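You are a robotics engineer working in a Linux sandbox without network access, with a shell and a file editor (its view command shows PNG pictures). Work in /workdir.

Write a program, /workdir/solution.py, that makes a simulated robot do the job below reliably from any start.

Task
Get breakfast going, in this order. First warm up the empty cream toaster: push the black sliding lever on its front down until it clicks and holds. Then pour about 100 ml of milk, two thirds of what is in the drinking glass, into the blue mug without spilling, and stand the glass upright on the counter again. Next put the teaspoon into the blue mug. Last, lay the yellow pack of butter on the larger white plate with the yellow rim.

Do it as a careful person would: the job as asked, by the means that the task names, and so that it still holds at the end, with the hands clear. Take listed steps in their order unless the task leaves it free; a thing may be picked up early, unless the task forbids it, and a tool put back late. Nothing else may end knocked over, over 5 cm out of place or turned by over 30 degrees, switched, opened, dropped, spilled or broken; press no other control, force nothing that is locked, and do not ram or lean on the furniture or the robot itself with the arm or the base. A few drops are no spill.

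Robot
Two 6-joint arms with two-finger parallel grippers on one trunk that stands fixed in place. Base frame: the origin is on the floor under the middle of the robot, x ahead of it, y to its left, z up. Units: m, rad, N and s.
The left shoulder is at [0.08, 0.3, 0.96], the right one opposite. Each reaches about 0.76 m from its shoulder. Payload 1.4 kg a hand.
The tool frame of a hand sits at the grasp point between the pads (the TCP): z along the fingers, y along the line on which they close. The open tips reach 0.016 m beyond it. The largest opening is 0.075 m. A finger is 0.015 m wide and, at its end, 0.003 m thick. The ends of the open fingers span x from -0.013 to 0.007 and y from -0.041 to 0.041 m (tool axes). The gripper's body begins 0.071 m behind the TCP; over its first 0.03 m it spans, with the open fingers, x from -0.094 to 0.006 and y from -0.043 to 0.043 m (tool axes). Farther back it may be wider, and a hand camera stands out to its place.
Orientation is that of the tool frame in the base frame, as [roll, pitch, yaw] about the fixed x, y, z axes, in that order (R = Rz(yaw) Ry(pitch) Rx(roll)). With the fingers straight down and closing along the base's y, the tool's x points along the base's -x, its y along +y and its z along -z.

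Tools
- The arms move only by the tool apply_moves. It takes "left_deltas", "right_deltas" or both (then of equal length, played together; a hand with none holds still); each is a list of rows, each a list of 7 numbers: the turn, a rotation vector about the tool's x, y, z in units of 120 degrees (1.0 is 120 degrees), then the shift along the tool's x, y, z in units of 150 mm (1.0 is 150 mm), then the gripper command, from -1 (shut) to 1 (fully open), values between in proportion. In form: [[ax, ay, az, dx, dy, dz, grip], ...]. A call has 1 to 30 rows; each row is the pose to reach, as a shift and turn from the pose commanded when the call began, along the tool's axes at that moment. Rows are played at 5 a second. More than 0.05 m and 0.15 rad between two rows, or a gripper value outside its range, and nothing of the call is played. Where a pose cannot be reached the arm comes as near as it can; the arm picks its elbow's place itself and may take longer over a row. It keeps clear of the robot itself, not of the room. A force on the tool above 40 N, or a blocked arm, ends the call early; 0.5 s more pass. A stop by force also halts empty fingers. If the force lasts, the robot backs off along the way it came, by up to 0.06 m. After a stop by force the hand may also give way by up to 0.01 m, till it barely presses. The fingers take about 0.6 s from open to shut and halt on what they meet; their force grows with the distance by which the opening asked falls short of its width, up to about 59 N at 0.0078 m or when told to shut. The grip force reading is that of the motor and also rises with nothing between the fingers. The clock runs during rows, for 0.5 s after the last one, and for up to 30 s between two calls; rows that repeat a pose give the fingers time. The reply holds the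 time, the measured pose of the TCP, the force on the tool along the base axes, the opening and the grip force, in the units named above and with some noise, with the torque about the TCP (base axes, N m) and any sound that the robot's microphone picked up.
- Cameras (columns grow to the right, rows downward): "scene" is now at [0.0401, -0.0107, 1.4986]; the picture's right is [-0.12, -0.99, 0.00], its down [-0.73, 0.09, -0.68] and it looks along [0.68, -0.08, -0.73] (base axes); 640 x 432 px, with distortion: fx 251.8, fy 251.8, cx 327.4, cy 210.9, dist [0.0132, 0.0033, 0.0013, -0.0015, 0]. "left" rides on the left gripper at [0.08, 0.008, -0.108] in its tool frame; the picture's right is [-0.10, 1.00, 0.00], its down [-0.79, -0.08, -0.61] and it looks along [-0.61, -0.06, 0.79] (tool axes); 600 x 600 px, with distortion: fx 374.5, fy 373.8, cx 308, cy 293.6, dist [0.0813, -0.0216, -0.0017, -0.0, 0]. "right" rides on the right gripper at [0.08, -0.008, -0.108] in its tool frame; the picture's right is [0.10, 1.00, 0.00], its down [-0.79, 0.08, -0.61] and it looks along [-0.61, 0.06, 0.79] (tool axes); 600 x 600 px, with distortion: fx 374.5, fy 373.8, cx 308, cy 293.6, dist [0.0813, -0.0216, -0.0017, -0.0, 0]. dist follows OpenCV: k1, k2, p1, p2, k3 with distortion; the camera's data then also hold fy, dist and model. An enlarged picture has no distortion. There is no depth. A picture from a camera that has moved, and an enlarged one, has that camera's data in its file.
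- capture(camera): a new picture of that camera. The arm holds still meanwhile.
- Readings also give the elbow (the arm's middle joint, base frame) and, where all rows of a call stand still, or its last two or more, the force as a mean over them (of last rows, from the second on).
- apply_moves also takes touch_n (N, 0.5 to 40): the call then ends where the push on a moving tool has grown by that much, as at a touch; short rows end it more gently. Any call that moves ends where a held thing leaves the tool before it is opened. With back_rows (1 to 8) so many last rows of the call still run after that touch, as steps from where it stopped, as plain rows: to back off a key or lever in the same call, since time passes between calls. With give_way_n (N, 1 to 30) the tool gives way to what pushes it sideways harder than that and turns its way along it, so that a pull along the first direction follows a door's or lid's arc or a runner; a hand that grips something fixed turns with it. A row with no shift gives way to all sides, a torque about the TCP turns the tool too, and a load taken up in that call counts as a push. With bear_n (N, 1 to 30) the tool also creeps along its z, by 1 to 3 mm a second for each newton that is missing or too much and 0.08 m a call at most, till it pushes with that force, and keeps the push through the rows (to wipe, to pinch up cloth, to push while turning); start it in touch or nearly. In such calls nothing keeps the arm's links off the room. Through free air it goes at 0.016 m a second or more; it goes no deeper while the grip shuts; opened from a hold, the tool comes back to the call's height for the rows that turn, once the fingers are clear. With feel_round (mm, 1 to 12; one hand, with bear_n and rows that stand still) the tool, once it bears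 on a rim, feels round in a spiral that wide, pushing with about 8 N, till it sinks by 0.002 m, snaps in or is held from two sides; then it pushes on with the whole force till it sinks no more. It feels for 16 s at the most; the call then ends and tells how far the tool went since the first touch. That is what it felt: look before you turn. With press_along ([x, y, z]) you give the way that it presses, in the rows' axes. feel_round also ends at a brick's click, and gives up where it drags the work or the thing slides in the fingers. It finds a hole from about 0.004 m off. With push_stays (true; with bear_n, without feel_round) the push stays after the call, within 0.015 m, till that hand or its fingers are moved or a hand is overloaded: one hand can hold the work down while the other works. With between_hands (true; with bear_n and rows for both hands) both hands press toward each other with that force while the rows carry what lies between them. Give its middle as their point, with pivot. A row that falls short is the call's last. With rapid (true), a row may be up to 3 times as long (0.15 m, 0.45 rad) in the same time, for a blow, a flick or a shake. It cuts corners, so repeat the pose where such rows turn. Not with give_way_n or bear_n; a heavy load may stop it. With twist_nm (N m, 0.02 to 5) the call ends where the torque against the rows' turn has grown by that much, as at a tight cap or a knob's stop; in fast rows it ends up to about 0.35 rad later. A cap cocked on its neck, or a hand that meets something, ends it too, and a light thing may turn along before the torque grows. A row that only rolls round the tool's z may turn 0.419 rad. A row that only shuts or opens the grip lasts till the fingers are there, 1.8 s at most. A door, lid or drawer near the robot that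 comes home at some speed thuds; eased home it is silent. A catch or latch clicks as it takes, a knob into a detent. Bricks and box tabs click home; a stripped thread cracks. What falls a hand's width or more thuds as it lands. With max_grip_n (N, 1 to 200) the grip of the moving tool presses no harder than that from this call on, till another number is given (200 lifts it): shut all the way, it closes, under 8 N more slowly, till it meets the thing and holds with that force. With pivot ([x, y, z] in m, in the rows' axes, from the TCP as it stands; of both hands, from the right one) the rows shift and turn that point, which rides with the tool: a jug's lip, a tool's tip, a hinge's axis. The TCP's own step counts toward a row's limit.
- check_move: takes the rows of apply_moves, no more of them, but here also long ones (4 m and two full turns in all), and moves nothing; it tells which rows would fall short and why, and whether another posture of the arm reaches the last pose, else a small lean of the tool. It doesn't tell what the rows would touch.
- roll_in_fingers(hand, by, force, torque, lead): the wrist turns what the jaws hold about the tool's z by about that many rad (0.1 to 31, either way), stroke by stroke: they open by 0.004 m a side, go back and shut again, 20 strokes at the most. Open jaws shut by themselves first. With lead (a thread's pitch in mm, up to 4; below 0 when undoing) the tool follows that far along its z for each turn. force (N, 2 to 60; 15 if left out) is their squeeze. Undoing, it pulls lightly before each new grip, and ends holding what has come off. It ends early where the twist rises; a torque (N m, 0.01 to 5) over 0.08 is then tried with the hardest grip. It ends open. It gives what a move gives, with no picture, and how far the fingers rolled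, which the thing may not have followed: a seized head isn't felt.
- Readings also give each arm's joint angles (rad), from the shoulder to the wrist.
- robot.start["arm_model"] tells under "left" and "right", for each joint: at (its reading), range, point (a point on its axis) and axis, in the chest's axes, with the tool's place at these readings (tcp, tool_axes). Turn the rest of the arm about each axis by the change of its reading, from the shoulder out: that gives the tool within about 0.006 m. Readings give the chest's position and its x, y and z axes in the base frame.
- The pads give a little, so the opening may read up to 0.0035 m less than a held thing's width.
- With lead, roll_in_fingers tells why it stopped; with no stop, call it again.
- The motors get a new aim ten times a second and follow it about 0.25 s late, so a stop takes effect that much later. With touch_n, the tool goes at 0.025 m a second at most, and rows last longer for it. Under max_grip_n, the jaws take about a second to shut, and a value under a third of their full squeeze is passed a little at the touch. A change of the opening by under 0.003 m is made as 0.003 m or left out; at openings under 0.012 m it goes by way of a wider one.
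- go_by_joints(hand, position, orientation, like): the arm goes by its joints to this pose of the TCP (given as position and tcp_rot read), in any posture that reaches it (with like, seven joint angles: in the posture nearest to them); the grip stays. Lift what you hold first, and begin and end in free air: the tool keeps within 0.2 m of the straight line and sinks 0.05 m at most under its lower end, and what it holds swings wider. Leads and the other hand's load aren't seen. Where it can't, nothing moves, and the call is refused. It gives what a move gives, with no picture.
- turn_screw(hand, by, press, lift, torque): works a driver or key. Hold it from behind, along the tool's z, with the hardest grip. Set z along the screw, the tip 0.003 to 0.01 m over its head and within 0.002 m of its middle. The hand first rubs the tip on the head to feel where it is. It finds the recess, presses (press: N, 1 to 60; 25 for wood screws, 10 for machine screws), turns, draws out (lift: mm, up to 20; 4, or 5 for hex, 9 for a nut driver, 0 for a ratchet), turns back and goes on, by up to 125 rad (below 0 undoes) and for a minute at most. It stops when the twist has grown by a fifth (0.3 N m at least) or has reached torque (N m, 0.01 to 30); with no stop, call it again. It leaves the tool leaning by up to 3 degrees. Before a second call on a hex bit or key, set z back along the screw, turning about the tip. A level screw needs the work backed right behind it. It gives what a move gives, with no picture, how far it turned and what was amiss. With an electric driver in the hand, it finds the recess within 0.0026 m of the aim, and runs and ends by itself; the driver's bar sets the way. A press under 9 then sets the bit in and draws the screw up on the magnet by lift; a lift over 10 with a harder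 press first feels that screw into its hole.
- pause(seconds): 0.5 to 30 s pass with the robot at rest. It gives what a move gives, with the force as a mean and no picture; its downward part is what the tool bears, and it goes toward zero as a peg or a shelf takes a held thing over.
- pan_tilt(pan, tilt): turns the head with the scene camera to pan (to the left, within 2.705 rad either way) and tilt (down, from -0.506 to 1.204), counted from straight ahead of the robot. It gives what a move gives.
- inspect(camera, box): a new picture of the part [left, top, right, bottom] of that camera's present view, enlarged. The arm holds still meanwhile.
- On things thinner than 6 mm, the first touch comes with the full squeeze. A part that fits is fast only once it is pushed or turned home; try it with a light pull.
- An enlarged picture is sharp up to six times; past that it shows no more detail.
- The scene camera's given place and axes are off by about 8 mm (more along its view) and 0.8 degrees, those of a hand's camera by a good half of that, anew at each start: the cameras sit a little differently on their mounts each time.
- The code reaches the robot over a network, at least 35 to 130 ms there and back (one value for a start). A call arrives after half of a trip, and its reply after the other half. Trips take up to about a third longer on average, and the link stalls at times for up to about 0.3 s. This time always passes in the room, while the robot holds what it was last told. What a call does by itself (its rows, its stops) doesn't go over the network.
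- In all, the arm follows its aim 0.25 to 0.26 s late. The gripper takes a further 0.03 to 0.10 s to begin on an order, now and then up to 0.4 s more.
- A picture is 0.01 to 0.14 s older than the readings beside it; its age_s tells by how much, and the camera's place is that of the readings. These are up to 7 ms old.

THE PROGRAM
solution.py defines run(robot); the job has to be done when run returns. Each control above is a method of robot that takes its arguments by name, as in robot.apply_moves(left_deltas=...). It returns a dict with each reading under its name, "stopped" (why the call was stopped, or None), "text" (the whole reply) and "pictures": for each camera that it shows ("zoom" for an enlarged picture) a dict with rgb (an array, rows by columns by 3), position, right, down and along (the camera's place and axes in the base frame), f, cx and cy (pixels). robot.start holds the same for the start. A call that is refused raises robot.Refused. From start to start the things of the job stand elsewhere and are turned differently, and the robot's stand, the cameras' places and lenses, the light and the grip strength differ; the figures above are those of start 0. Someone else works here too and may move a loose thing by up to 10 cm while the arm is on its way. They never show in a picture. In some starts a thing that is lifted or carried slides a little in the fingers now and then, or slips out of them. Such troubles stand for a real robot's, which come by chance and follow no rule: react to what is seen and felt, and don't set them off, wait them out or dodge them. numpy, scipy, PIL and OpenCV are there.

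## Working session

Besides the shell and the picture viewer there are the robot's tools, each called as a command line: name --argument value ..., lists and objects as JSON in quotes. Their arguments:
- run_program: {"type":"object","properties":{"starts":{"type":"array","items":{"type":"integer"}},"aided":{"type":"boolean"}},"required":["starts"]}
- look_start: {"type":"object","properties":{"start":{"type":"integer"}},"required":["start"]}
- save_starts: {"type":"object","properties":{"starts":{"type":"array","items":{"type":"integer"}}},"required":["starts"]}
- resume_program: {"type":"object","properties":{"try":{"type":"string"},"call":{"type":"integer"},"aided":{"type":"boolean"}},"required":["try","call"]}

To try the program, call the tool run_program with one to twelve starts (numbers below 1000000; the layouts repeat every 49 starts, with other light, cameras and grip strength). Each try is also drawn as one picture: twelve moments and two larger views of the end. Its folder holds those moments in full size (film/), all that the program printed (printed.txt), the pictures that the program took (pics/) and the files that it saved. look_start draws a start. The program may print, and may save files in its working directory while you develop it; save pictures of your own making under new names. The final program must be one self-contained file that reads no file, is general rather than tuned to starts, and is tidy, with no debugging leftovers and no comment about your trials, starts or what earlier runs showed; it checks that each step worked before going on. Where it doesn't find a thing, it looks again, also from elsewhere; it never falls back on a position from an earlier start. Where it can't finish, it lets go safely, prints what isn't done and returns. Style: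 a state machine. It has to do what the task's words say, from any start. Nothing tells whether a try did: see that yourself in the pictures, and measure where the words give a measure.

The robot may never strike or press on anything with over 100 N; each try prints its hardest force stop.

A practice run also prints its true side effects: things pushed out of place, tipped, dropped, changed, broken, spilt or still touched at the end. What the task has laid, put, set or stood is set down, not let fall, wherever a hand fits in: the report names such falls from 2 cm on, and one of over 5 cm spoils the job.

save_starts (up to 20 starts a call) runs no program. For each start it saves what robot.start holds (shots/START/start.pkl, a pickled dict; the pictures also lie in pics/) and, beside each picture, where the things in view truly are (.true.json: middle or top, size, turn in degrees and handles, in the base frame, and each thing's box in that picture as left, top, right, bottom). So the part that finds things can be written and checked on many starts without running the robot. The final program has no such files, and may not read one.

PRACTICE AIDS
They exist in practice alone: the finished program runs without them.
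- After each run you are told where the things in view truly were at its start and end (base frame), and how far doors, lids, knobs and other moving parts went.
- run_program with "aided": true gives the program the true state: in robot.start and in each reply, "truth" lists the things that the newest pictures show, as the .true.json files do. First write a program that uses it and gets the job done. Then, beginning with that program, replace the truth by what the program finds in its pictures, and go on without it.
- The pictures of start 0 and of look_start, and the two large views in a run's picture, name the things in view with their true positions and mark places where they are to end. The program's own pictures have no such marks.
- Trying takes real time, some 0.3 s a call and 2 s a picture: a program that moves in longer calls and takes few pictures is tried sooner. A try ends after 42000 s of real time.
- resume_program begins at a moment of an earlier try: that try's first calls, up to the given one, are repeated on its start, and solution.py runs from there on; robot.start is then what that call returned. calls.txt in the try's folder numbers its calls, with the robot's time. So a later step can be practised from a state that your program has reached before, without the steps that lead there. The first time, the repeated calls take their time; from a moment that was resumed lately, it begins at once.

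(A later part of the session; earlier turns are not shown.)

View /tmp/a.png

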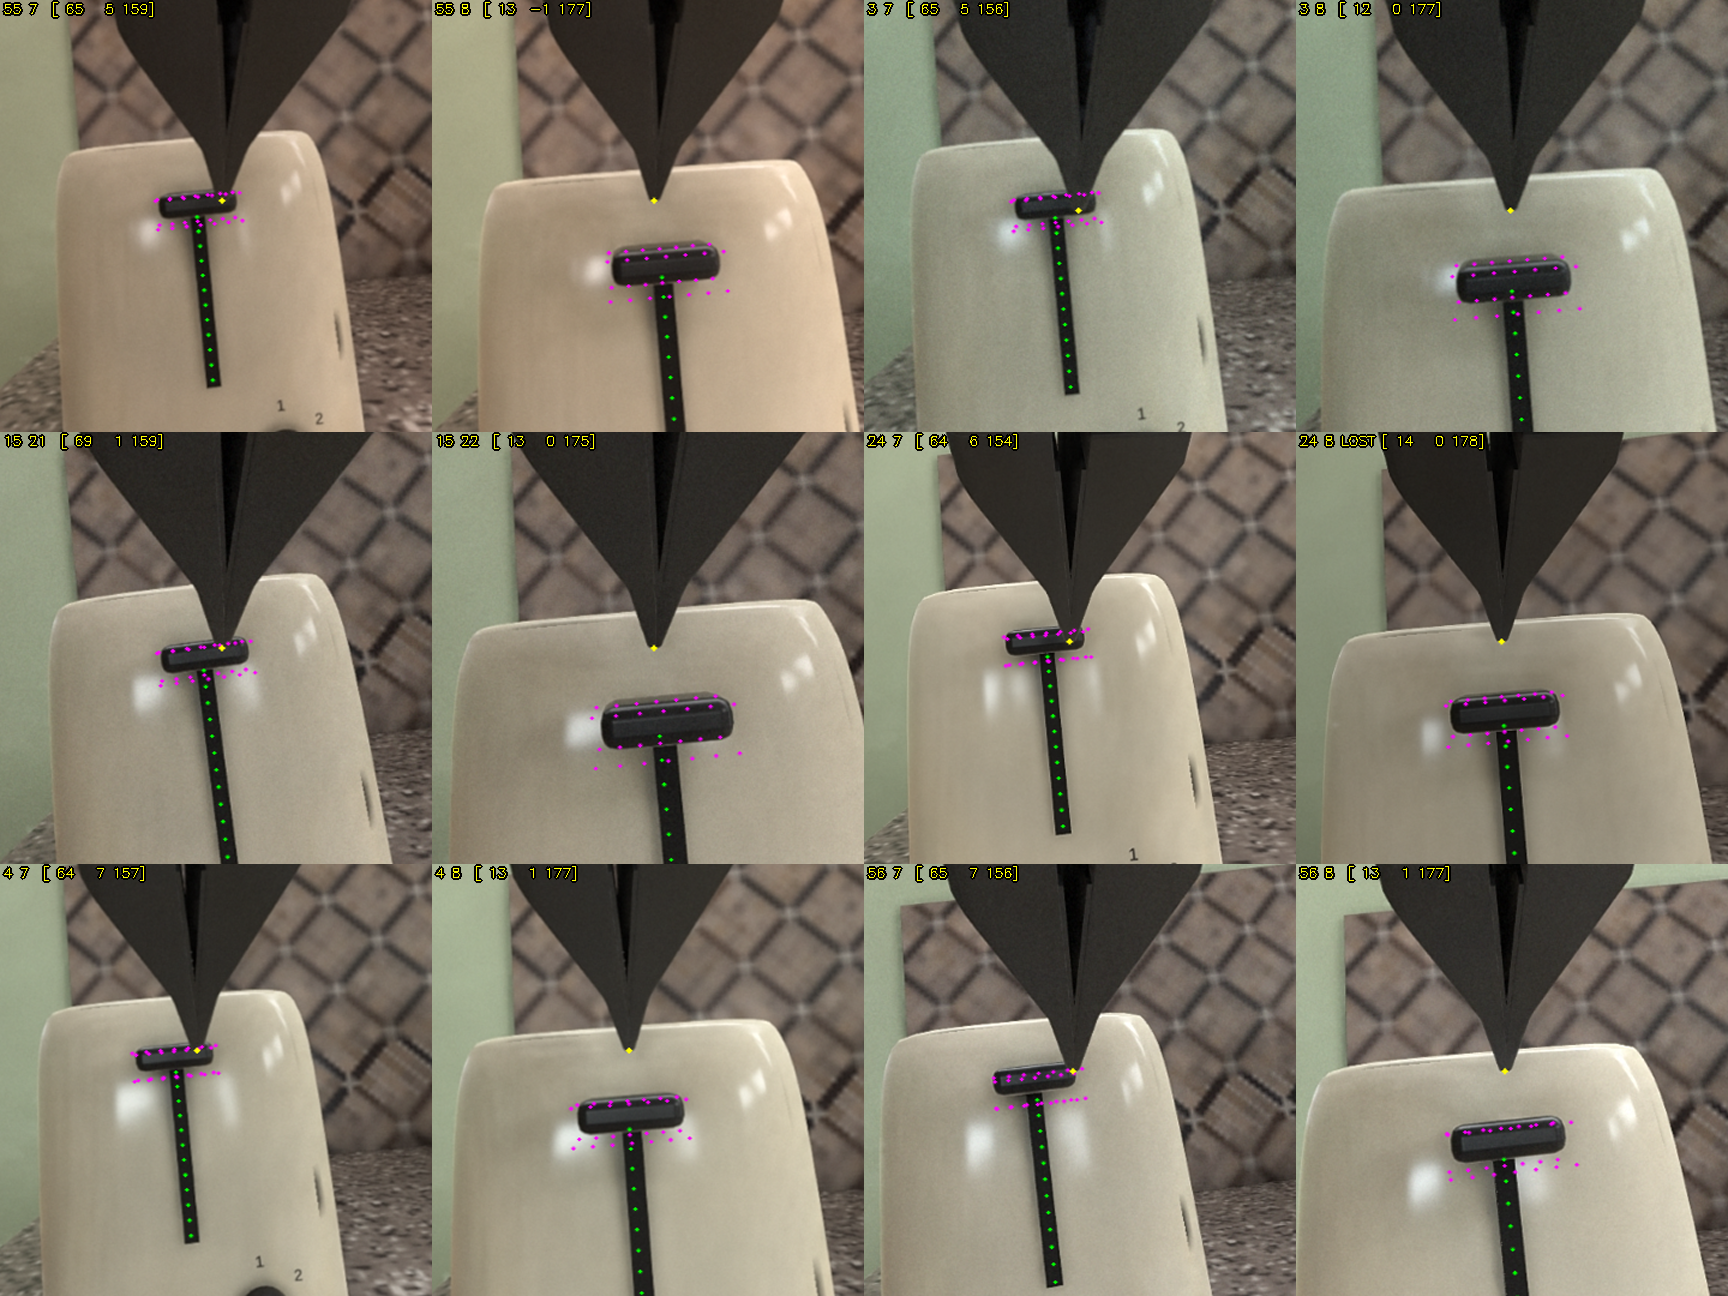

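```bash
cd /workdir; cat src/50_arm.py src/60_plans.py
```

```text
# ---------------------------------------------------------------- moving
def rows_along(path, step):
    """Lists of poses for the calls that follow a path, at most `step` (m) apart, setting off and coming to rest gently."""
    moves = np.array([between(a, b) for a, b in zip(path, path[1:])])
    lengths = np.maximum(np.linalg.norm(moves[:, :3], axis=1), np.linalg.norm(moves[:, 3:], axis=1) / 3.5) + 1e-9
    run = np.concatenate([[0], np.cumsum(lengths)])
    calls = int(np.ceil(run[-1] / step / 24))
    count = int(np.ceil(run[-1] / step / calls)) + 2
    pace = np.minimum(np.minimum(np.arange(count) + 1, count - np.arange(count)), 3)
    for call in range(calls):
        places = np.interp((call + np.cumsum(pace) / pace.sum()) / calls * run[-1], run, np.arange(len(run)))
        poses = [nudged(path[k], (place - k) * moves[k]) for place in places for k in [min(int(place), len(moves) - 1)]]
        yield poses + poses[-1:]


class Load:
    """A held thing: its frame in the tool frame, and the frame that it was picked up from, if it was."""

    KINDS = dict(glass=(glass_balls(), 1.8), spoon=(spoon_balls(), 0.2), butter=(butter_balls(), 2.45))  # shape, weight (N)

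    def __init__(self, name, frame, home):
        self.name, self.frame, self.home = name, frame, home
        self.shape, self.weight = self.KINDS[name]

    def fill(self, volume):
        """Sets the weight for so many ml of milk."""
        self.weight = self.KINDS[self.name][1] + 0.01 * volume

    @property
    def balls(self):
        return carried(self.frame, self.shape)


def straight(first, last, count=6):
    return [nudged(first, share * between(first, last)) for share in np.linspace(0, 1, count)]


class Arm:
    """One arm, moved and read in the frame of the counter's map."""

    FAST, STEADY, SLOW = 0.03, 0.014, 0.005

    def __init__(self, robot, side):
        self.robot, self.side = robot, side
        self.kinematics = Kinematics(robot.start["arm_model"][side], np.array(robot.start["chest position"]))
        self.error = PoseError(self.kinematics)
        self.note(robot.start)
        self.aim, self.asked = self.read, OPEN
        self.given_mount = self.mount = inverse(self.read) @ View(robot.start["pictures"][side]).T
        self.map, self.calibrated = None, False
        self.load = self.dropped = None
        self.entered = None  # the opening with which the fingers went round a thing, till they have drawn back

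    def note(self, reply):
        self.read = pose(reply[f"{self.side}_position"], Rotation.from_euler("xyz", reply[f"{self.side}_tcp_rot"]).as_matrix())
        self.opening, self.force = reply[f"{self.side}_opening"], np.array(reply[f"{self.side}_contact_force"])

    @property
    def pose(self):
        return self.error.true(self.read)

    def play(self, aims, touching=False, **options):
        """One call through poses as the motors read them. A stop is trouble unless a touch is expected."""
        moves = [inverse(self.aim) @ aim for aim in aims]
        rows = [[*turn_vector(move[:3, :3]) / np.radians(120), *move[:3, 3] / 0.15, 2 * self.asked / OPEN - 1] for move in moves]
        reply = self.robot.apply_moves(**{f"{self.side}_deltas": [[float(value) for value in row] for row in rows]}, **options)
        self.note(reply)
        slipped = self.load and (self.opening < 0.0002 or "left the tool" in str(reply["stopped"]))
        if slipped:
            self.dropped, self.load = self.load, None
        astray = not touching and np.linalg.norm((aims[-1] - self.bearing_load(self.read))[:3, 3]) > 0.04
        self.aim = self.bearing_load(self.read) if reply["stopped"] or astray else aims[-1]
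        if slipped:
            raise Trouble(f"the {self.dropped.name} slipped out of the fingers")
        if astray or reply["stopped"] and not touching:
            raise Trouble(f"the {self.side} arm fell short: {reply['stopped'] or 'out of its reach'}")
        return reply

    def grip(self, opening, **options):
        self.asked = opening
        self.play([self.aim] * 5, **options)

    def glide(self, aims, step):
        for poses in rows_along([self.aim, *aims], step):
            self.play(poses)

    def bearing_load(self, read):
        """What to ask for so that the hand, sagging under its load, comes to this reading."""
        if self.load is None:
            return read
        return self.kinematics.bent(read, self.kinematics.give(read, self.load.balls[:, :3].mean(0), self.load.weight * UP))

    def command(self, T):
        return self.bearing_load(self.error.read(T))

    def follow(self, path, step):
        self.glide([self.command(T) for T in path], step)

    def proceed(self, path, step):
        """Follows a path that begins at the present goal, and keeps the correction that was made there."""
        aims = [self.command(T) for T in path]
        self.glide([nudged(aim, between(aims[0], self.aim)) for aim in aims[1:]], step)

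    def urged(self, goal, share=1.0):
        """The present command, with what the joints lack of the goal added to it."""
        now, wanted = self.kinematics.solve(np.array([self.read, self.error.read(goal)]))[0]
        return self.kinematics.bent(self.aim, share * (wanted - now))

    def settle(self, goal, within):
        """Makes up for what friction leaves of the way to the goal."""
        for _ in range(4):
            miss = between(self.read, self.error.read(goal))
            if max(np.linalg.norm(miss[:3]), 0.12 * np.linalg.norm(miss[3:])) < within:
                return
            if np.linalg.norm(miss[:3]) > 0.025 or np.linalg.norm(miss[3:]) > 0.12:
                raise Trouble(f"the {self.side} arm is held up")
            self.play([self.urged(goal, 0.8)] * 2)

    def go(self, goal, step, within=None):
        self.follow([goal], step)
        if within:
            self.settle(goal, within)

    def enter(self, goal):
        """Goes the last stretch to a grasp."""
        self.entered = self.asked
        self.proceed([backed(goal, NEAR), goal], self.SLOW)
        self.look()
        self.settle(goal, 0.0025)

    def let_go(self):
        """Opens the fingers as wide as they came, and draws them back."""
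        self.load = None
        self.grip(self.entered)
        self.entered = None
        self.glide([backed(self.aim, NEAR)], self.SLOW)

    def slack(self, T):
        return self.kinematics.slack(shifted(T, -self.error.shift))

    def stand_off(self, T, distance, rise=0.0):
        """The pose drawn back along the fingers and raised, and brought toward the shoulder as far as the reach needs it."""
        T, pulls = shifted(backed(T, distance), rise * UP), np.linspace(0, 0.08, 17)
        poses = shifted(T, np.outer(pulls, -heading(bearing(T[:3, 3] - self.kinematics.base))))
        return poses[np.argmax(np.minimum(self.slack(poses), 0.008) - 0.02 * pulls)]

    def parts(self):
        """The arm as convex parts, each a set of points."""
        corners = np.column_stack(combinations(*[[-1, 1]] * 3))
        hand = [finger_points(self.opening, -1), finger_points(self.opening, 1), RAIL,
                corners * (0.03, 0.03, 0.05) + (-0.044, 0, -0.15), corners * (0.06, 0.014, 0.012) + (0.045, 0, -0.12)]
        joints = [self.kinematics.base, *self.kinematics.solve(self.pose)[2]]
        hand += [self.load.balls[:, :3]] if self.load else []
        return [carry(self.pose, part) for part in hand] + [np.vstack([0.04 * corners + a, 0.04 * corners + b]) for a, b in zip(joints, joints[1:])]

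    def solid(self, T, opening):
        """The hand and the wrist at a pose, as a solid for the other arm to keep clear of."""
        shape = np.vstack([carried(T, hand_balls(opening)), balls(self.kinematics.solve(T)[2][1:], 0.045)])
        return lambda p: (distance.cdist(p.reshape(-1, 3), shape[:, :3]) - shape[:, 3]).min(1).reshape(p.shape[:-1]) - 0.003

    def gap(self, T, room, opening=None, load=None):
        """How far the arm, with the hand at each of these poses, stays from the room's solids."""
        shape = hand_balls(self.opening if opening is None else opening)
        joints = self.kinematics.solve(T)[2]
        forearm = [joints[..., :1, :] * share + joints[..., 1:2, :] * (1 - share) for share in (0.25, 0.5)]
        links = room.distance(np.concatenate([joints[..., 1:, :]] + forearm, -2)).min(-1) - 0.045
        return np.minimum(gap(T, shape if load is None else np.vstack([shape, load.balls]), room), links)

    def route(self, stops, level):
        """Poses through the stops: by the joints, or straight where the load has to stay level."""
        path = [stops[0]]
        for first, last in zip(stops, stops[1:]):
            a, b = self.kinematics.solve(np.array([first, last]))[0]
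            count = 2 + int(np.linalg.norm((last - first)[:3, 3]) / 0.02 + np.abs(b - a).max() / 0.15)
            if level:
                path += straight(first, last, count)[1:]
            else:
                path += [self.kinematics.chain(q)[0] for q in np.linspace(a, b, count)[1:-1]] + [last]

    def way(self, start, goal, room, level=False):
        """The shortest of some detours that keeps clear of the room, and by how much it misses the wanted clearance."""
        ends = self.gap(np.array([start, goal]), room, load=self.load)
        aside = lambda T, shift: shifted(T, turn(bearing(T[:3, 3] - self.kinematics.base) * UP) @ shift)
        middle = self.route([start, goal], level)
        middle, detours = middle[len(middle) // 2], [[]]
        shifts = np.column_stack(combinations([0, -0.05, -0.1, -0.18], [0, -0.05, 0.05], [0, 0.04, 0.08, 0.13, 0.19]))
        for shift in shifts[np.argsort(np.linalg.norm(shifts, axis=1))[1:]]:
            raised = [aside(T, shift) for T in (start, middle, goal)]
            detours += [raised[1:2], raised[:1], raised[2:], raised[::2]]
        best = (None, -np.inf)
        for stops in detours:
            if all(self.slack(T) > 0.004 for T in stops):
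                path = self.route([start, *stops, goal], level)
                apart = np.linalg.norm(path[:, None, :3, 3] - np.array([start, goal])[:, :3, 3], axis=-1)
                wanted = np.minimum((np.minimum(ends, 0.02) - 0.003 + 0.2 * apart).min(1), 0.03)
                spare = (self.gap(path, room, load=self.load) - wanted).min()
                if spare > best[1] and self.slack(path[1:]).min() > min(self.slack(path[[0, -1]]).min(), 0) - 0.001:
                    best = (path, spare)
                if best[1] >= 0:
                    break
        return best

    def travel(self, goal, room, step=FAST, level=False):
        path, spare = self.way(self.pose, goal, room, level)
        if spare < -0.015:
            raise Trouble(f"the {self.side} arm has no free way")
        self.follow(path[1:], step)

    def picture(self, calibrating):
        time.sleep(0.3)
        view = View(self.robot.capture(camera=self.side)["pictures"][self.side])
        self.read = view.T @ inverse(self.given_mount)
        if calibrating:
            self.calibrate(view)
        view.T = self.mount
        view.hide([RAIL, finger_points(self.opening, -1), finger_points(self.opening, 1)], 3 if self.calibrated else 20)
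        return view

    def look(self, calibrating=False):
        """A view of the hand's camera. Where it shows the stone it also tells where the hand truly is; a surprise is looked at twice."""
        for _ in range(2):
            view = self.picture(calibrating)
            free, spread = view.free.copy(), self.error.spread(self.read)
            view.hide([self.load.balls[:, :3]] if self.load else [], 8)
            found, view.free = self.map.locate(view, self.pose, self.mount, spread), free
            if not found or found[0] @ np.linalg.solve(spread, found[0]) < 25:
                break
        if found:
            self.error.learn(self.read, *found)
        view.T = self.pose @ self.mount
        return view

    def calibrate(self, view):
        """Corrects the camera's mount from a view that shows the open fingertips against something light."""
        tips, seen = TIP + np.outer([-1, 1], [0, self.opening / 2 + 0.002, 0]), []
        for column, row in np.int32(view.project(tips, self.given_mount)):
            patch = cv2.resize(view.grey[row - 32:row + 48, column - 40:column + 40], None, fx=4, fy=4, interpolation=cv2.INTER_CUBIC)
            dark = cv2.morphologyEx((patch < np.mean(np.percentile(patch, (5, 90)))).astype(np.uint8), cv2.MORPH_OPEN, np.ones((9, 9)))
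            finger = [pixels_of(part) for part in blobs(dark, 2000) if part[-1].any() and not part[0].any()]
            if not finger:
                return
            top = finger[0][:, 1].min()
            end = finger[0][finger[0][:, 1] < top + 40]
            if np.ptp(end[:, 0]) > 80:
                return
            seen.append(np.array([end[end[:, 1] < top + 10, 0].mean() + 0.5, top]) / 4 - 0.5 + (column - 40, row - 32))
        misfit = lambda step: np.concatenate([(view.project(tips, nudged(self.given_mount, step)) - seen).ravel() / 0.4, step[:3] / 0.004, step[3:] / 0.008])
        best = optimize.least_squares(misfit, np.zeros(6), x_scale=0.01)
        if best.cost < 15:
            self.mount, self.calibrated = nudged(self.given_mount, best.x), True

    def choose(self, poses, cost, room, least, opening=None, load=None):
        """The index of the cheapest of these poses that is in reach and clear of the room, or None."""
        order = np.argsort(cost)
        order = order[self.slack(poses[order]) > 0.008]
        for batch in np.array_split(order, len(order) // 100 + 1):
            free = batch[self.gap(poses[batch], room, opening, load) > least] if len(batch) else batch
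            if len(free):
                return free[0]
        return None

    def vantage(self, point, room, dip, distance, rise=0.25, swing=0.0):
        """A pose whose camera sees the point from about this distance, `rise` rad above the picture's middle."""
        swings, dips, far = combinations(degrees(-45, 45, 15), degrees(20, 85, 5), distance * np.array([1, 1.1, 1.25, 1.5]))
        R = tool_axes(bearing(point - self.kinematics.base) + swings, dips)
        spot = carry(self.mount, np.outer(far, [0, -np.sin(rise), np.cos(rise)]))
        poses = pose(point - np.einsum("nij,nj->ni", R, spot), R)
        best = self.choose(poses, np.abs(swings - swing) + np.abs(dips - dip) + 2 * (far / distance - 1), room, 0.02, OPEN, self.load)
        if best is None:
            raise Trouble(f"the {self.side} hand finds no place to look from")
        return poses[best]


# ---------------------------------------------------------------- plans
def cheapest(cost, what):
    if not np.isfinite(cost).any():
        raise Trouble(f"there is no way to {what}")
    return int(np.argmin(cost))


def risk(arm, stages, room, opening, wanted, least, load=None):
    """For rows of poses: the cost of coming near the room or the end of the reach, without limit where they won't do."""
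< truncated lines 286-299 >
...ions(degrees(-20, 20, 5), degrees(15, 45, 2.5))
    R = tool_axes(bearing(-toaster[:3, 0]) + swings, dips)
    poses = pose(carry(toaster, (0.012, 0, LEVER_TOP)) - R @ TIP, R)
    stages = [shifted(poses, height * UP) for height in (0.012, -LEVER_TRAVEL)]
    cost = risk(arm, stages, room.without("toaster", "lever"), 0, 0.03, 0.005)
    return poses[cheapest(cost + 0.5 * np.abs(swings) + np.abs(dips - 0.6), "reach the lever")]


def glass_contents():
    """Even cells of the glass's inside, in the frame of its foot, and their volumes in ml."""
    x, y, h = combinations(np.linspace(-1, 1, 41), np.linspace(-1, 1, 41), np.arange(0.0005, GLASS_HEIGHT - GLASS_FLOOR, 0.001))
    bore, inside = BORE + BORE_TAPER * h, np.hypot(x, y) <= 1
    return np.column_stack([x * bore, y * bore, h + GLASS_FLOOR])[inside], 1e3 * (0.05 * bore[inside]) ** 2


def milk_volume(depth):
    return 1e6 * np.pi * depth * (BORE ** 2 + BORE * BORE_TAPER * depth + (BORE_TAPER * depth) ** 2 / 3)


def tilt_keeping(volume):
    """The tilt at which so many ml stand level with the glass's lip."""
    cells, volumes = glass_contents()
    tilts, lip = degrees(0, 90, 2), np.array([BORE + BORE_TAPER * (GLASS_HEIGHT - GLASS_FLOOR), 0, GLASS_HEIGHT])
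    kept = [volumes[(cells - lip) @ (-np.sin(tilt), 0, np.cos(tilt)) < 0].sum() for tilt in tilts]
    return np.interp(-volume, -np.array(kept), tilts)


def pouring(mug, toward, spin, tilt, brim):
    """The glass's frame, spun about its axis and tilted toward a bearing, with its lip over the mug from the tilt `brim` on."""
    toward, spin = np.broadcast_arrays(toward, spin)
    early = np.clip(brim - 0.1, 0.5, 1.1)
    height = np.interp(tilt, [0, early, early + 0.35], [0.06, (0.029 + 0.015 / np.cos(early)) / np.tan(early), 0.028])
    ahead = min(-0.012, height * np.tan(tilt) - MUG_RADIUS - 0.015 / np.cos(tilt))
    R = turn(np.multiply.outer(toward, UP)) @ turn([0, tilt, 0])
    lip = mug + ahead * heading(toward) + (MUG_HEIGHT + height) * UP
    return pose(lip - R @ (GLASS_RADIUS, 0, GLASS_HEIGHT), R @ turn(np.multiply.outer(spin, UP)))


def plan_pour(arm, grasp, start, mug, room, brim, last, least):
    """The bearing to pour toward, the glass's spin and their cost, for a hand at `grasp` in the glass's frame that comes from `start`."""
    toward, aside = combinations(degrees(-180, 170, 10), np.concatenate([degrees(-90, -30, 5), degrees(30, 90, 5)]))
    spin = aside - bearing(grasp[:3, 2])
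    glasses = [pouring(mug, toward, spin, tilt, brim) for tilt in (last + 0.05, brim, brim / 2, 0)]
    stream = turned(mug, lambda r, h: beyond(r - 0.018, h - MUG_HEIGHT - 0.028))
    cost = risk(arm, [glass @ grasp for glass in glasses], Room(room, stream=stream), 2 * GLASS_RADIUS, 0.025, least)
    able = np.flatnonzero(np.isfinite(cost))
    for glass in glasses if len(able) else []:
        cost[able] += np.where(gap(glass[able], glass_balls(), room) > least, 0, np.inf)
        cost[able] += np.maximum(1 - gap(glass[able], glass_balls(), room.without("mug", "counter")) / 0.03, 0) ** 2
    cost += 0.1 * np.abs(wrap(toward + aside - bearing(start[:3, 2]))) + 0.7 * np.linalg.norm((glasses[-1] @ grasp - start)[:, :3, 3], axis=1)
    best = np.argmin(cost)
    return toward[best], spin[best], cost[best]


def plan_glass_grasp(arm, foot, mug, room, brim, last):
    """The hand's pose round the glass, chosen so that it can also pour."""
    options, swings = [], degrees(-80, 80, 5)
    for height, dip in zip(*combinations([0.055, 0.067], degrees(22, 46, 6))):
        R = tool_axes(bearing(foot - arm.kinematics.base) + swings, dip)
        poses = pose(foot + height * UP - 0.002 * R[..., 2], R)
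        stages = [poses, backed(poses, NEAR / 2), backed(poses, NEAR), shifted(poses, 0.03 * UP)]
        cost = risk(arm, stages, room, OPEN, 0.02, 0.004) + 0.2 * np.abs(swings)
        best = np.argmin(cost)
        if np.isfinite(cost[best]):
            pour = plan_pour(arm, shifted(poses[best], -foot), poses[best], mug, room, brim, last, 0.005)[2]
            options.append((cost[best] + pour + 0.5 * dip + 15 * height, poses[best]))
    return options[cheapest(np.array([cost for cost, _ in options]), "take the glass and pour")][1]


def pinches(frame, pitches, leans, skews):
    """Tool axes that close across a lying thing's length: pitched along it, leaning across it and skewed to it."""
    pitch, lean, skew, flip = combinations(pitches, leans, skews, [0, np.pi])
    about = lambda axis, angle: turn(np.outer(angle, np.eye(3)[axis]))
    return frame[:3, :3] @ about(2, skew) @ about(0, lean) @ about(1, pitch) @ about(2, flip) @ tool_axes(0, np.pi / 2), pitch, lean, skew


def lowered(R, point, opening, floor):
    """Poses whose fingertips are just over the floor's height, with their pads round a point."""
    ends = np.vstack([finger_points(opening, side)[::9] for side in (-1, 1)])
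    poses = pose(point - R @ (-0.002, 0, 0.008), R)
    poses[:, :3, 3] += R[..., 2] * ((floor - carry(poses, ends)[..., 2].min(1)) / np.minimum(R[:, 2, 2], -0.1))[:, None]
    return poses


def pinched(frame, middle):
    """The frame that a thing between open fingers takes when they shut on its sides, round a point of it."""
    across = frame[:3, 1] * np.sign(frame[1, 1])
    return pose(carry(frame, middle) * (1, 0, 1), turn(np.cross(across, (0, 1, 0))) @ frame[:3, :3]) @ pose(-middle)


def plan_spoon_grasp(arm, spoon, room, floor):
    """The hand's pose round the neck of the lying spoon, best with the handle free for the other hand, and its cost."""
    R, pitch, lean, skew = pinches(spoon, degrees(-55, 55, 5), degrees(-30, 30, 5), degrees(-20, 20, 10))
    poses = lowered(R, carry(spoon, NECK), PINCH, spoon[2, 3] + floor)
    bowl = np.arctan2(R[..., 0] @ spoon[:3, 0], R[..., 2] @ spoon[:3, 0])
    cost = 0.3 * pitch ** 2 + 3 * lean ** 2 + 3 * skew ** 2 + 3 * ((bowl > np.radians(-69)) & (bowl < np.radians(99)))
    room = Room(room, counter=lambda p: p[..., 2] - COUNTER + 0.015).without("spoon", *["plate"] * bool(spoon[2, 3] > COUNTER))
    cost += risk(arm, [poses, backed(poses, NEAR / 2), backed(poses, NEAR), shifted(poses, 0.03 * UP)], room, PINCH, 0.015, 0.002)
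    best = np.argmin(cost)
    return poses[best], cost[best]


def plan_dip(arm, spoon, mug, room):
    """For a spoon with this frame in the hand: the hand's poses over the mug and with the bowl at its floor, and their cost."""
    swings, dips, rolls = combinations(degrees(-60, 60, 15), degrees(15, 80, 5), degrees(-100, 100, 20))
    R = tool_axes(bearing(mug - arm.kinematics.base) + swings, dips, rolls)
    axis = R @ spoon[:3, 0]
    steep = np.arcsin(np.clip(-axis[:, 2], -1, 1))
    tips = mug + (MUG_FLOOR + 0.006) * UP + axis * (1, 1, 0) * 0.03 / np.maximum(-axis[:, 2:], 0.5)
    inside, over = (pose(tip - R @ carry(spoon, SPOON_TIP), R) for tip in (tips, mug + (MUG_HEIGHT + 0.02) * UP))
    cost = np.where(steep > 0.93, 2 * (steep - 1.08) ** 2 + 0.2 * np.abs(swings) + 0.2 * np.abs(rolls), np.inf)
    able = np.flatnonzero(steep > 0.93)
    cost[able] += risk(arm, [inside[able], over[able], backed(inside[able], NEAR)], room, 2 * PINCH, 0.02, 0.004)
    best = np.argmin(cost)
    return over[best], inside[best], cost[best]


def spoon_holds(along, angles):
    """Frames of the spoon in a hand that holds its faces at a place along it, the bowl so far turned from the fingers toward the camera."""
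    middle = (along, 0, np.interp(along, SPOON_HANDLE[:, 0], SPOON_HANDLE[:, 1]))
    lengthwise = [np.array([[0, side, 0], [0, 0, side], [1, 0, 0]]) for side in (1, -1)]
    return [pose((-0.005, 0, 0.003), turn([0, angle, 0]) @ R) @ pose(-np.array(middle)) for angle in angles for R in lengthwise]


def blindness(arm, poses):
    """The cost of poses from which the hand's camera sees too little of the stone to locate it."""
    rays = np.column_stack(combinations(np.linspace(-0.7, 0.7, 7), np.linspace(-0.7, -0.1, 5), [1.0]))
    cameras, grid = poses @ arm.mount, arm.map.grid
    rays, heights = unit(rays) @ np.swapaxes(cameras[:, :3, :3], 1, 2), cameras[:, 2, 3] - COUNTER
    spots = cameras[:, None, :3, 3] - rays * heights[:, None, None] / np.minimum(rays[..., 2:], -0.01)
    stone = sample(arm.map.stony.astype(np.float32), (spots[..., 1::-1] - grid.low[::-1]) / grid.cell) * (rays[..., 2] < -0.22)
    return np.maximum(1 - stone.mean(1) / 0.3, 0) + 15 * np.maximum(0.11 - heights, 0)


def plan_pass(giver, taker, holds, plate, room):
    """The giver's pose, and the spoon's frame in the taker's hand, for handing the spoon over low above the plate; or None."""
    swings, dips, rolls = combinations(degrees(-50, 70, 10), degrees(0, 70, 10), degrees(-110, 110, 10))
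    R = tool_axes(bearing(plate - taker.kinematics.base) - np.sign(taker.kinematics.base[1]) * swings, dips, rolls)
    own, options = giver.solid(giver.pose, 0), []
    for hold, price in holds:
        relative = giver.load.frame @ inverse(hold)
        apart = gap(giver.pose @ np.array([backed(relative, back) for back in (0, NEAR / 2, NEAR)]), hand_balls(2 * PINCH), Room(hand=own)).min()
        for back, side, height in zip(*combinations([0.02, 0.06, 0.1], [-0.04, 0, 0.04], [0.07, 0.1, 0.13])) if apart > 0.003 else []:
            takes = pose(plate + (-back, side, height) - R @ hold[:3, 3], R)
            gives = takes @ inverse(relative)
            able = np.flatnonzero((taker.slack(takes) > 0.015) & (giver.slack(gives) > 0.015))
            cost = price + 3 * (back + abs(side)) + 0.5 * (back > 0.08) + 4 * height + max(1 - apart / 0.012, 0) + 0.15 * np.abs(swings[able])
            options += [(value, gives[k], takes[k], hold) for value, k in zip(cost, able)]
    if not options:
        return None
    cost, gives, takes, holds = (np.array(column) for column in zip(*options))
    cost += blindness(giver, gives) + blindness(taker, takes)
    best, least = None, np.inf
    for batch in np.array_split(np.argsort(cost), len(cost) // 300 + 1):
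        if cost[batch[0]] > least - 0.1:
            break
        total = cost[batch] + risk(giver, [gives[batch], backed(gives[batch], NEAR)], room, PINCH, 0.025, 0.01, giver.load)
        total += risk(taker, [takes[batch], backed(takes[batch], NEAR)], room, 2 * PINCH, 0.025, 0.01)
        if total.min() < least:
            best, least = batch[total.argmin()], total.min()
    return None if best is None else (gives[best], holds[best])


def plan_laying(arm, load, plate, room, facing=None):
    """The hand's pose that lays a load on the plate, if asked with its x toward a bearing, and its cost."""
    yaw, short, tilt = combinations(degrees(-180, 170, 10), [0, 0.015, 0.03], degrees(0, 18, 6))
    away = heading(bearing(plate - arm.kinematics.base))
    frames = pose(plate - np.outer(short, away), turn(np.outer(tilt, np.cross(away, UP))) @ turn(np.outer(yaw, UP)))
    frames[:, 2, 3] -= gap(frames, load.shape, Room(plate=room["plate"]))
    poses = frames @ inverse(load.frame)
    lenient = Room(room, plate=lambda p: room["plate"](p) + 0.015, counter=lambda p: room["counter"](p) + 0.01)
    cost = risk(arm, [poses, shifted(poses, 0.025 * UP), backed(poses, NEAR)], lenient, OPEN, 0.02, 0.008) + 12 * short + 8 * tilt ** 2
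    cost += 0.1 * np.abs(wrap(bearing(poses[:, :3, 2]) - bearing(away))) if facing is None else np.abs(wrap(yaw - facing))
    best = np.argmin(cost)
    return poses[best], cost[best]


def plan_butter_grasp(arm, butter, plate, room):
    """The hand's pose round the lying butter from which it can also lay it on the plate, and its cost."""
    R, pitch, lean, _ = pinches(butter, degrees(-55, 55, 5), degrees(-20, 20, 4), degrees(-12, 12, 6))
    poses = lowered(R, carry(butter, CORE), OPEN, butter[2, 3] + 0.006)
    corners = carry(inverse(poses) @ butter, np.column_stack(combinations(np.linspace(-0.05, 0.05, 21), [-0.031, 0.031], np.linspace(0, 0.04, 9))))
    near = (corners[..., 2] < 0.018) & (corners[..., 0] < 0.01) & (corners[..., 0] > 0.66 * corners[..., 2] - 0.023)
    low, high = np.where(near, corners[..., 1], 1).min(1), np.where(near, corners[..., 1], -1).max(1)
    poses[:, :3, 3] += R[..., 1] * ((low + high) / 2)[:, None]
    play = (OPEN - high + low) / 2
    cost = np.where((play > 0.002) & (play < 0.01), 0.3 * pitch ** 2 + 200 * (0.0065 - play) + 2 * lean ** 2, np.inf)
    room = room.without("butter")
    lenient = Room(room, counter=lambda p: room["counter"](p) + 0.015).without("spoon", *["plate"] * bool(butter[2, 3] > COUNTER))
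    able = np.flatnonzero(np.isfinite(cost))
    cost[able] += risk(arm, [poses[able], backed(poses[able], NEAR), shifted(poses[able], 0.03 * UP)], lenient, OPEN, 0.018, 0.003)
    best = (None, np.inf)
    for k in np.argsort(cost)[:150]:
        if cost[k] < best[1]:
            total = cost[k] + plan_laying(arm, Load("butter", pinched(inverse(poses[k]) @ butter, CORE), butter), plate, room)[1]
            best = min(best, (poses[k], total), key=lambda option: option[1])
    return best


def plan_turn(arm, butter, plate, room):
    """For butter that no hand can take: the shut hand's pose at its near side, and the push that turns it into a better lie."""
    inward = butter[:3, 1] * np.sign((butter[:3, 3] - arm.kinematics.base) @ butter[:3, 1])
    swings, dips = combinations(degrees(-30, 30, 10), degrees(25, 55, 10))
    R, push, room, options = tool_axes(bearing(inward) + swings, dips), 0.04 * inward, room.without("butter"), []
    lenient = Room(room, counter=lambda p: room["counter"](p) + 0.01).without("spoon")
    for end in (0.034 * butter[:3, 0], -0.034 * butter[:3, 0]):
        poses = pose(butter[:3, 3] + end - BUTTER[1] / 2 * inward + 0.014 * UP - R @ TIP, R)
        cost = risk(arm, [backed(poses, NEAR), poses, shifted(poses, push)], lenient, 0, 0.02, 0.004) + 0.3 * np.abs(swings) + 0.3 * dips
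        after = nudged(butter, np.concatenate([0.4 * push, 0.5 * unit(np.cross(end, push))]))
        if gap(after, butter_balls(), room.without("counter", "spoon")) > 0.003:
            options.append((cost.min() + min(plan_butter_grasp(arm, after, plate, room)[1], 10), poses[cost.argmin()]))
    return options[cheapest(np.array([cost for cost, _ in options]), "take the butter")][1], push


def plan_rest(arm, room):
    """The hand's pose that sets its load down where it came from, or as near to that as there is room."""
    load = arm.load
    x, y, yaw = combinations(np.linspace(0, 0.08, 5), np.linspace(-0.08, 0.08, 9), degrees(-40, 40, 20))
    frames = pose(load.home[:3, 3] + np.column_stack([x, y, 0 * x]), turn(np.outer(yaw, UP)) @ load.home[:3, :3])
    poses, away = frames @ inverse(load.frame), np.hypot(x, y)
    room = room.without("counter", *["plate"] * bool(load.home[2, 3] > COUNTER + 0.002))
    cost = risk(arm, [poses, backed(poses, NEAR)], room, arm.entered, 0.012, 0.0) + 20 * away + np.abs(yaw)
    cost[(gap(frames, load.shape, room) < 0) | ((away > 0) & ~arm.map.bare(frames[:, :3, 3]))] = np.inf
    return poses[cheapest(cost, f"set the {load.name} down")]
```

```bash
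cd /workdir; cat src/00_base.py src/23_toaster.py src/40_room.py; cat /tmp/t64.py /tmp/t65.py
```

```text
"""Breakfast: start the toaster, pour milk into the blue mug, put the teaspoon into it and lay the butter on the plate.

The head's camera maps the counter and finds the things by their known shapes. The hands' cameras locate
themselves on that map, since the joints are soft. `Job`, at the end of the file, is the state machine.
"""
import time

import cv2
import numpy as np
from scipy import ndimage, optimize
from scipy.spatial import distance
from scipy.spatial.transform import Rotation

# ---------------------------------------------------------------- sizes of the things (m)
COUNTER = 0.89
PLATE_RADIUS, PLATE_FLOOR = 0.125, 0.007
RING_RADIUS, RING_HEIGHT = 0.1145, 0.0137
MUG_RADIUS, MUG_HEIGHT, MUG_FLOOR = 0.041, 0.080, 0.005
GLASS_HEIGHT, GLASS_RADIUS = 0.110, 0.034
GLASS_FLOOR, BORE, BORE_TAPER = 0.008, 0.0281, 0.044  # the inside: its floor's height, its radius there, its widening
BUTTER, CORE = np.array([0.100, 0.062, 0.040]), np.array([0.0, 0.0, 0.02])
SPOON_HANDLE = np.array([[-0.069, 0.0020, 0.0032], [-0.060, 0.0012, 0.0042], [-0.040, 0.0024, 0.0037],  # along, height, half width
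                         [-0.015, 0.0076, 0.0025], [0.010, 0.0116, 0.0020], [0.023, 0.0117, 0.0020]])
SPOON_BOWL = np.array([0.0468, 0.0097, 0.0137, 0.0218])  # along, height, half width, half length
SPOON_TIP, NECK = np.array([0.0686, 0.0, 0.0097]), np.array([0.0, 0.0, 0.01])
TOASTER = np.array([0.27, 0.17, 0.19])
LEVER_TRAVEL, LEVER_TOP, LEVER_OUT = 0.076, 0.160, 0.022
OPEN, PINCH = 0.075, 0.024
NEAR = 0.05  # the last stretch to a grasp, and the first away from it, runs along the fingers
FINGER = np.array([[0.016, 0.005, -0.009, 0.003], [0.0, 0.007, -0.020, 0.005], [-0.013, 0.007, -0.029, 0.008],  # z, both x, thickness
                   [-0.035, 0.008, -0.043, 0.018], [-0.055, 0.009, -0.060, 0.028], [-0.067, 0.009, -0.090, 0.030]])
RAIL = np.array([[x, y, z] for x in (0.01, -0.094) for y in (-0.07, 0.07) for z in (-0.062, -0.105)])
TIP = np.array([0.004, 0.0, 0.016])  # the corner of the fingers' ends that is nearest to the camera
CAMERA = np.array([0.09, 0.0, -0.122])
UP = np.array([0.0, 0.0, 1.0])


class Trouble(Exception):
    """A step did not work."""


# ---------------------------------------------------------------- geometry
def unit(v):
    v = np.asarray(v, float)
    return v / np.linalg.norm(v, axis=-1, keepdims=True)


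def turn(vector):
    return Rotation.from_rotvec(np.asarray(vector, float)).as_matrix()


def turn_vector(R):
    return Rotation.from_matrix(R).as_rotvec()


def pose(position=(0, 0, 0), R=np.eye(3)):
    position, R = np.asarray(position, float), np.asarray(R)
    T = np.zeros(np.broadcast_shapes(position.shape[:-1], R.shape[:-2]) + (4, 4))
    T[..., :3, :3], T[..., :3, 3], T[..., 3, 3] = R, position, 1
    return T


def carry(T, points):
    """Points given in frame T, in the frame that T is given in."""
    return np.asarray(points, float) @ np.swapaxes(T[..., :3, :3], -1, -2) + (T[..., None, :3, 3] if T.ndim > 2 else T[:3, 3])


def nudged(T, step):
    """T shifted by step[:3] and turned about its origin by step[3:], both in base axes."""
    return pose(T[:3, 3] + step[:3], turn(step[3:]) @ T[:3, :3])


def shifted(T, shift):
    return pose(shift) @ T


def backed(T, distance):
    """The hand's poses drawn back along their fingers."""
    return T @ pose((0, 0, -distance))


def inverse(T):
    return np.linalg.inv(T)


def between(first, second):
    """The step that nudges the first pose into the second."""
    return np.concatenate([second[:3, 3] - first[:3, 3], turn_vector(second[:3, :3] @ first[:3, :3].T)])


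def moved(first, second):
    """How far a thing's ends have gone between two of its frames."""
    step = between(first, second)
    return np.linalg.norm(step[:3]) + 0.06 * np.linalg.norm(step[3:])


def combinations(*choices):
    """Each choice as a flat array, over all their combinations."""
    return [grid.ravel() for grid in np.meshgrid(*choices, indexing="ij")]


def degrees(first, last, step):
    return np.radians(np.arange(first, last + step / 2, step))


def heading(angle):
    return np.stack([np.cos(angle), np.sin(angle), np.zeros_like(angle)], -1)


def bearing(v):
    return np.arctan2(v[..., 1], v[..., 0])


def wrap(angle):
    return (angle + np.pi) % (2 * np.pi) - np.pi


def on_counter(xy, height=0.0):
    return np.array([xy[0], xy[1], COUNTER + height])


def lying(x, height=0.0):
    """A level frame from its place and bearing."""
    return pose(on_counter(x, height), turn(UP * x[2]))


def simplex(cost, x, steps):
    corners = np.asarray(x, float) + np.vstack([np.zeros(len(x)), np.diag(steps)])
    return optimize.minimize(cost, x, method="Nelder-Mead", options=dict(initial_simplex=corners, xatol=1e-4, fatol=1e-3))


def circle(radius, height=0.0, count=72):
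    return radius * heading(np.arange(count) * 2 * np.pi / count) + height * UP


def tool_axes(azimuth, dip, roll=0.0):
    """Fingers point toward azimuth and dip below the level; without roll the camera is on the lower side."""
    azimuth, dip, roll = np.broadcast_arrays(*(np.asarray(a, float) for a in (azimuth, dip, roll)))
    z = heading(azimuth) * np.cos(dip)[..., None] - UP * np.sin(dip)[..., None]
    y = heading(azimuth + np.pi / 2)
    x = np.cross(y, z)
    c, s = np.cos(roll)[..., None], np.sin(roll)[..., None]
    return np.stack([c * x + s * y, c * y - s * x, z], -1)



def toaster_marks():
    """For the slot, the dial and the button: points on them and on the cream beside them. The toaster's x is out of its front."""
    marks = [([[0, 0, h] for h in heights], [[0, y, h] for h in heights for y in (-0.008, 0.008)]) for heights in ((0.1, 0.11), (0.118, 0.126))]
    ring = circle(1, 0, 8)[:, [2, 0, 1]]
    marks.append((0.008 * ring + [0.001, 0.0295, 0.037], 0.017 * ring[:5] + [0, 0.0295, 0.037]))
    marks.append((0.003 * ring + [0, -0.030, 0.037], 0.011 * ring + [0, -0.030, 0.037]))
    return marks


def contrast_of(view, image, marks, T):
    """How much darker each mark is than what is beside it, with the marks carried by the frames T."""
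    levels = [[sample(image, view.project(carry(T, points))) for points in mark] for mark in marks]
    return np.array([(np.sort(light)[..., :3].mean(-1) - dark.mean(-1)) / (light.mean(-1) + 20) for dark, light in levels])


def find_toaster(view):
    """The frame on the counter under the slot of the toaster's lever."""
    marks = toaster_marks()
    x, y, yaw = combinations(np.arange(0.5, 0.86, 0.005), np.arange(-0.1, 0.5, 0.003), degrees(150, 210, 20))
    frames = pose(np.column_stack([x, y, np.full(len(x), COUNTER)]), turn(np.outer(yaw, UP)))
    contrast = contrast_of(view, blur(view.grey, 0.002 / view.pixel_size(on_counter((0.68, 0.2), 0.1))), marks, frames)
    best = (contrast.min(0) + contrast.mean(0)).argmax()
    toaster, contrast = seat_toaster([view], frames[best])
    return toaster if contrast > 0.35 else None


def seat_toaster(views, toaster):
    """The toaster's frame that fits its marks best, and the contrast of the faintest one in the first view."""
    marks, x = toaster_marks(), np.array([*toaster[:2, 3], bearing(toaster[:3, 0])])
    for width in (0.004, 0.002):
        images = [blur(view.grey, width / view.pixel_size(toaster[:3, 3] + 0.1 * UP)) for view in views]
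        shown = [[mark for mark in marks if view.shows(view.project(carry(toaster, mark[1]))).all()] or marks for view in views]
        cost = lambda x: -sum(contrast_of(*seen, lying(x)).sum() for seen in zip(views, images, shown))
        x = simplex(cost, x, [width, width, 0.1]).x
    return lying(x), contrast_of(views[0], views[0].grey, shown[0], lying(x)).min()


def lever_drop(view, toaster):
    """How far the lever is down, or None if it doesn't show."""
    drops = np.arange(-0.01, LEVER_TRAVEL + 0.012, 0.001)
    knob = [[x, y, LEVER_TOP + h] for y in (-0.01, 0.01) for x, h in ((0.002, -0.001), (0.01, -0.001), (0.018, -0.003), (0.02, -0.009))]
    beside = [[0.01, y, LEVER_TOP + h] for y in (-0.025, 0.025) for h in (0.002, -0.003, -0.008)]
    contrast = contrast_of(view, view.grey, [(knob, beside)], pose(np.outer(-drops, UP)) @ toaster)[0]
    return np.median(drops[contrast > 0.9 * contrast.max()]) if contrast.max() > 0.3 else None


# ---------------------------------------------------------------- what is in the way: each solid is a function that gives distances to it
def beyond(*excess):
    return np.sqrt(sum(np.maximum(e, 0) ** 2 for e in excess)) + np.minimum(np.maximum.reduce(excess), 0)


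def block(T, low, high):
    middle, half = (np.array(high) + low) / 2, (np.array(high) - low) / 2
    return lambda p: beyond(*np.moveaxis(np.abs((p - T[:3, 3]) @ T[:3, :3] - middle) - half, -1, 0))


def turned(foot, profile):
    """A round solid on the counter, from the distance to its profile."""
    return lambda p: profile(np.hypot(p[..., 0] - foot[0], p[..., 1] - foot[1]), p[..., 2] - COUNTER)


def union(*solids):
    return lambda p: np.minimum.reduce([solid(p) for solid in solids])


def plate_height(radius):
    return np.interp(radius, [0.08, PLATE_RADIUS], [PLATE_FLOOR, 0.018])


def plate_solid(frame):
    return turned(frame[:3, 3], lambda r, h: beyond(r - PLATE_RADIUS, h - plate_height(r)))


def glass_solid(frame):
    return turned(frame[:3, 3], lambda r, h: beyond(r - GLASS_RADIUS, h - GLASS_HEIGHT))


def mug_solid(frame, handles):
    foot = frame[:3, 3]
    cup = turned(foot, lambda r, h: np.minimum(beyond(np.abs(r - MUG_RADIUS + 0.002) - 0.002, h - MUG_HEIGHT), beyond(r - MUG_RADIUS, h - MUG_FLOOR)))
    return union(cup, *[block(lying([*foot[:2], angle]), (MUG_RADIUS, -0.012, 0.015), (0.081, 0.012, 0.074)) for angle in handles])


def butter_solid(frame):
    return block(frame, BUTTER * (-0.5, -0.5, 0), BUTTER * (0.5, 0.5, 1))


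def spoon_solid(frame):
    return block(frame, (-0.07, -0.014, 0), (0.07, 0.014, 0.014))


def toaster_solid(frame):
    body = block(frame, (-TOASTER[0] + 0.025, -TOASTER[1] / 2 + 0.025, 0), (-0.025, TOASTER[1] / 2 - 0.025, TOASTER[2] - 0.025))
    return union(lambda p: body(p) - 0.025, block(frame, (0, -0.04, 0.024), (0.013, 0.042, 0.05)))


def lever_solid(toaster, drop):
    return block(toaster, (0, -0.018, LEVER_TOP - drop - 0.012), (LEVER_OUT, 0.018, LEVER_TOP - drop))


class Room(dict):
    """The solids by name."""

    def without(self, *names):
        return Room({name: solid for name, solid in self.items() if name not in names})

    def distance(self, points):
        return union(*self.values())(points)

    def clutter(self, counter_map):
        """Whatever else stands on the counter: the columns that hide the stone from the head and are no known solid."""
        grid, eye = Grid((0.3, -0.85), (1.0, 0.6), 0.01), counter_map.eye
        levels, feet = np.arange(32)[:, None, None, None] * grid.cell, grid.points()
        shadows = eye + (feet + levels * UP - eye) * (eye[2] - COUNTER) / (eye[2] - COUNTER - levels)
        stone = counter_map.bare(shadows)
        known = self.without("counter").distance(feet + (eye - feet) * levels[:20] / (eye[2] - COUNTER)).min(0) < 0.015
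        on_top = np.maximum.accumulate(ndimage.binary_opening(stone[0], np.ones((1, 5))), axis=0)
        columns = np.minimum.accumulate(~stone, axis=0) & on_top & ~known
        columns = ndimage.binary_opening(columns, np.ones((3, 3, 3)))
        field = (ndimage.distance_transform_edt(~columns) - 1) * grid.cell if columns.any() else np.ones(columns.shape)
        return lambda p: ndimage.map_coordinates(field, np.moveaxis((p - on_counter(grid.low))[..., [2, 0, 1]], -1, 0) / grid.cell, order=1, cval=1.0)


def balls(points, radius):
    points = np.reshape(points, (-1, 3))
    return np.column_stack([points, np.full(len(points), radius)])


def carried(T, shape):
    return np.column_stack([carry(T, shape[:, :3]), shape[:, 3]])


def glass_balls():
    rings = [circle(GLASS_RADIUS, height, 12) for height in (0, GLASS_HEIGHT)]
    return np.vstack([balls(rings, 0), balls(np.outer([0.034, 0.055, 0.076], UP), GLASS_RADIUS)])


def spoon_balls():
    along = np.linspace(-0.066, 0.02, 8)
    handle = np.column_stack([along, np.zeros(8), np.interp(along, SPOON_HANDLE[:, 0], SPOON_HANDLE[:, 1])])
    return np.vstack([balls(handle, 0.002), balls([[x, y, 0.008] for x in (0.038, 0.06) for y in (-0.005, 0.005)], 0.008)])


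def butter_balls():
    return balls(np.column_stack(combinations(np.linspace(-0.5, 0.5, 5), np.linspace(-0.5, 0.5, 3), [0, 1])) * BUTTER, 0)


def finger_points(opening, side):
    depths = np.linspace(FINGER[0, 0], FINGER[-1, 0], 9)
    front, back, thickness = (np.interp(-depths, -FINGER[:, 0], FINGER[:, k]) for k in (1, 2, 3))
    return np.concatenate([np.column_stack([front + (back - front) * across, side * (opening / 2 + out * thickness), depths])
                           for across, out in ((0, 0), (0, 1), (0.5, 0), (0.5, 1), (1, 0), (1, 1))])


def hand_balls(opening):
    """The hand as balls in the tool frame. They grow with their distance from the tips, as the doubt about their place does."""
    body = np.column_stack(combinations(np.linspace(-0.079, -0.009, 4), np.linspace(-0.032, 0.032, 4), [-0.086]))
    hand = np.vstack([balls([finger_points(opening, side) for side in (-1, 1)], 0), balls(body, 0.016),
                      balls([[-0.044, 0, z] for z in (-0.12, -0.15)], 0.033), balls([[x, 0, -0.115] for x in (0.01, 0.035, 0.06)], 0.008),
                      balls([CAMERA + (0, y, 0) for y in (-0.008, 0.008)], 0.016)])
    hand[:, 3] += 0.04 * np.maximum(np.hypot(hand[:, 0], hand[:, 2]) - 0.03, 0)
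    return hand


def gap(T, shape, room):
    """How far a shape of balls, carried by each of the poses, stays from the room's solids."""
    return (room.distance(carry(T, shape[:, :3])) - shape[:, 3]).min(-1)
import sys; sys.path.insert(0,'/workdir/dev')
from lib import *
import re
def val(t,k):
    m=re.search(k+r': (\[.*?\])',t); return np.array(eval(m.group(1))) if m else None
for run in sys.argv[1:]:
    C=pickle.load(open(f'runs/{run}/calls.pkl','rb')); print(run); n=0
    for c in C:
        if c['name']=='apply_moves' and ('press_lever' in c['by'] or 'recover' in c['by']) and 'ready' not in c['by'] and 'left_deltas' in c['kw']:
            t=c['text']; d=np.array(c['kw']['left_deltas'])[-1]; q=val(t,'left_joint angles')
            print(c['n'],[b for b in c['by'] if b not in('g','run','<module>')][-3:-1],'d',(d[3:6]*150).round().astype(int),'pos',val(t,'left_position'),'rot',val(t,'left_tcp_rot').round(2),'F',val(t,'left_contact_force'),'q',q[[1,3,4]].round(2),*[l[:40] for l in t.splitlines() if 'stopped' in l or 'heard' in l])
            n+=1
            if n>int(__import__('os').environ.get('N',24)): break
import sys; sys.path.insert(0,'/workdir/dev')
from lib import *
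ims=[];names=[]
for run in sys.argv[1:]:
    L=views(run); T=None; k=0
    for i,e in enumerate(L):
        if e['by']=='toaster_is_on':
            f=find_toaster(e['view']); T=f if f is not None else T
        if e['by']=='press_lever' and k<2:
            k+=1; v=e['view']; im=bgr(v)
            box=np.column_stack(combinations([0,LEVER_OUT],np.linspace(-0.018,0.018,7),[LEVER_TOP-0.012,LEVER_TOP]))
            dots(im,v.project(carry(T,box)),r=1); dots(im,v.project(carry(T,np.outer(np.linspace(0.075,0.15,12),UP))),(0,255,0),1)
            dots(im,v.project(carry(e['pose'],TIP)),(0,255,255),2)
            tip=carry(inverse(T)@e['pose'],TIP)
            ims.append(im[60:420,120:480][::-1,::-1].copy()); names.append('%s %d %s %s'%(run[9:],i,'' if e['located'] else 'LOST',np.int32(1000*tip)))
tile('/tmp/a.png',4,1.2,ims,names)
```

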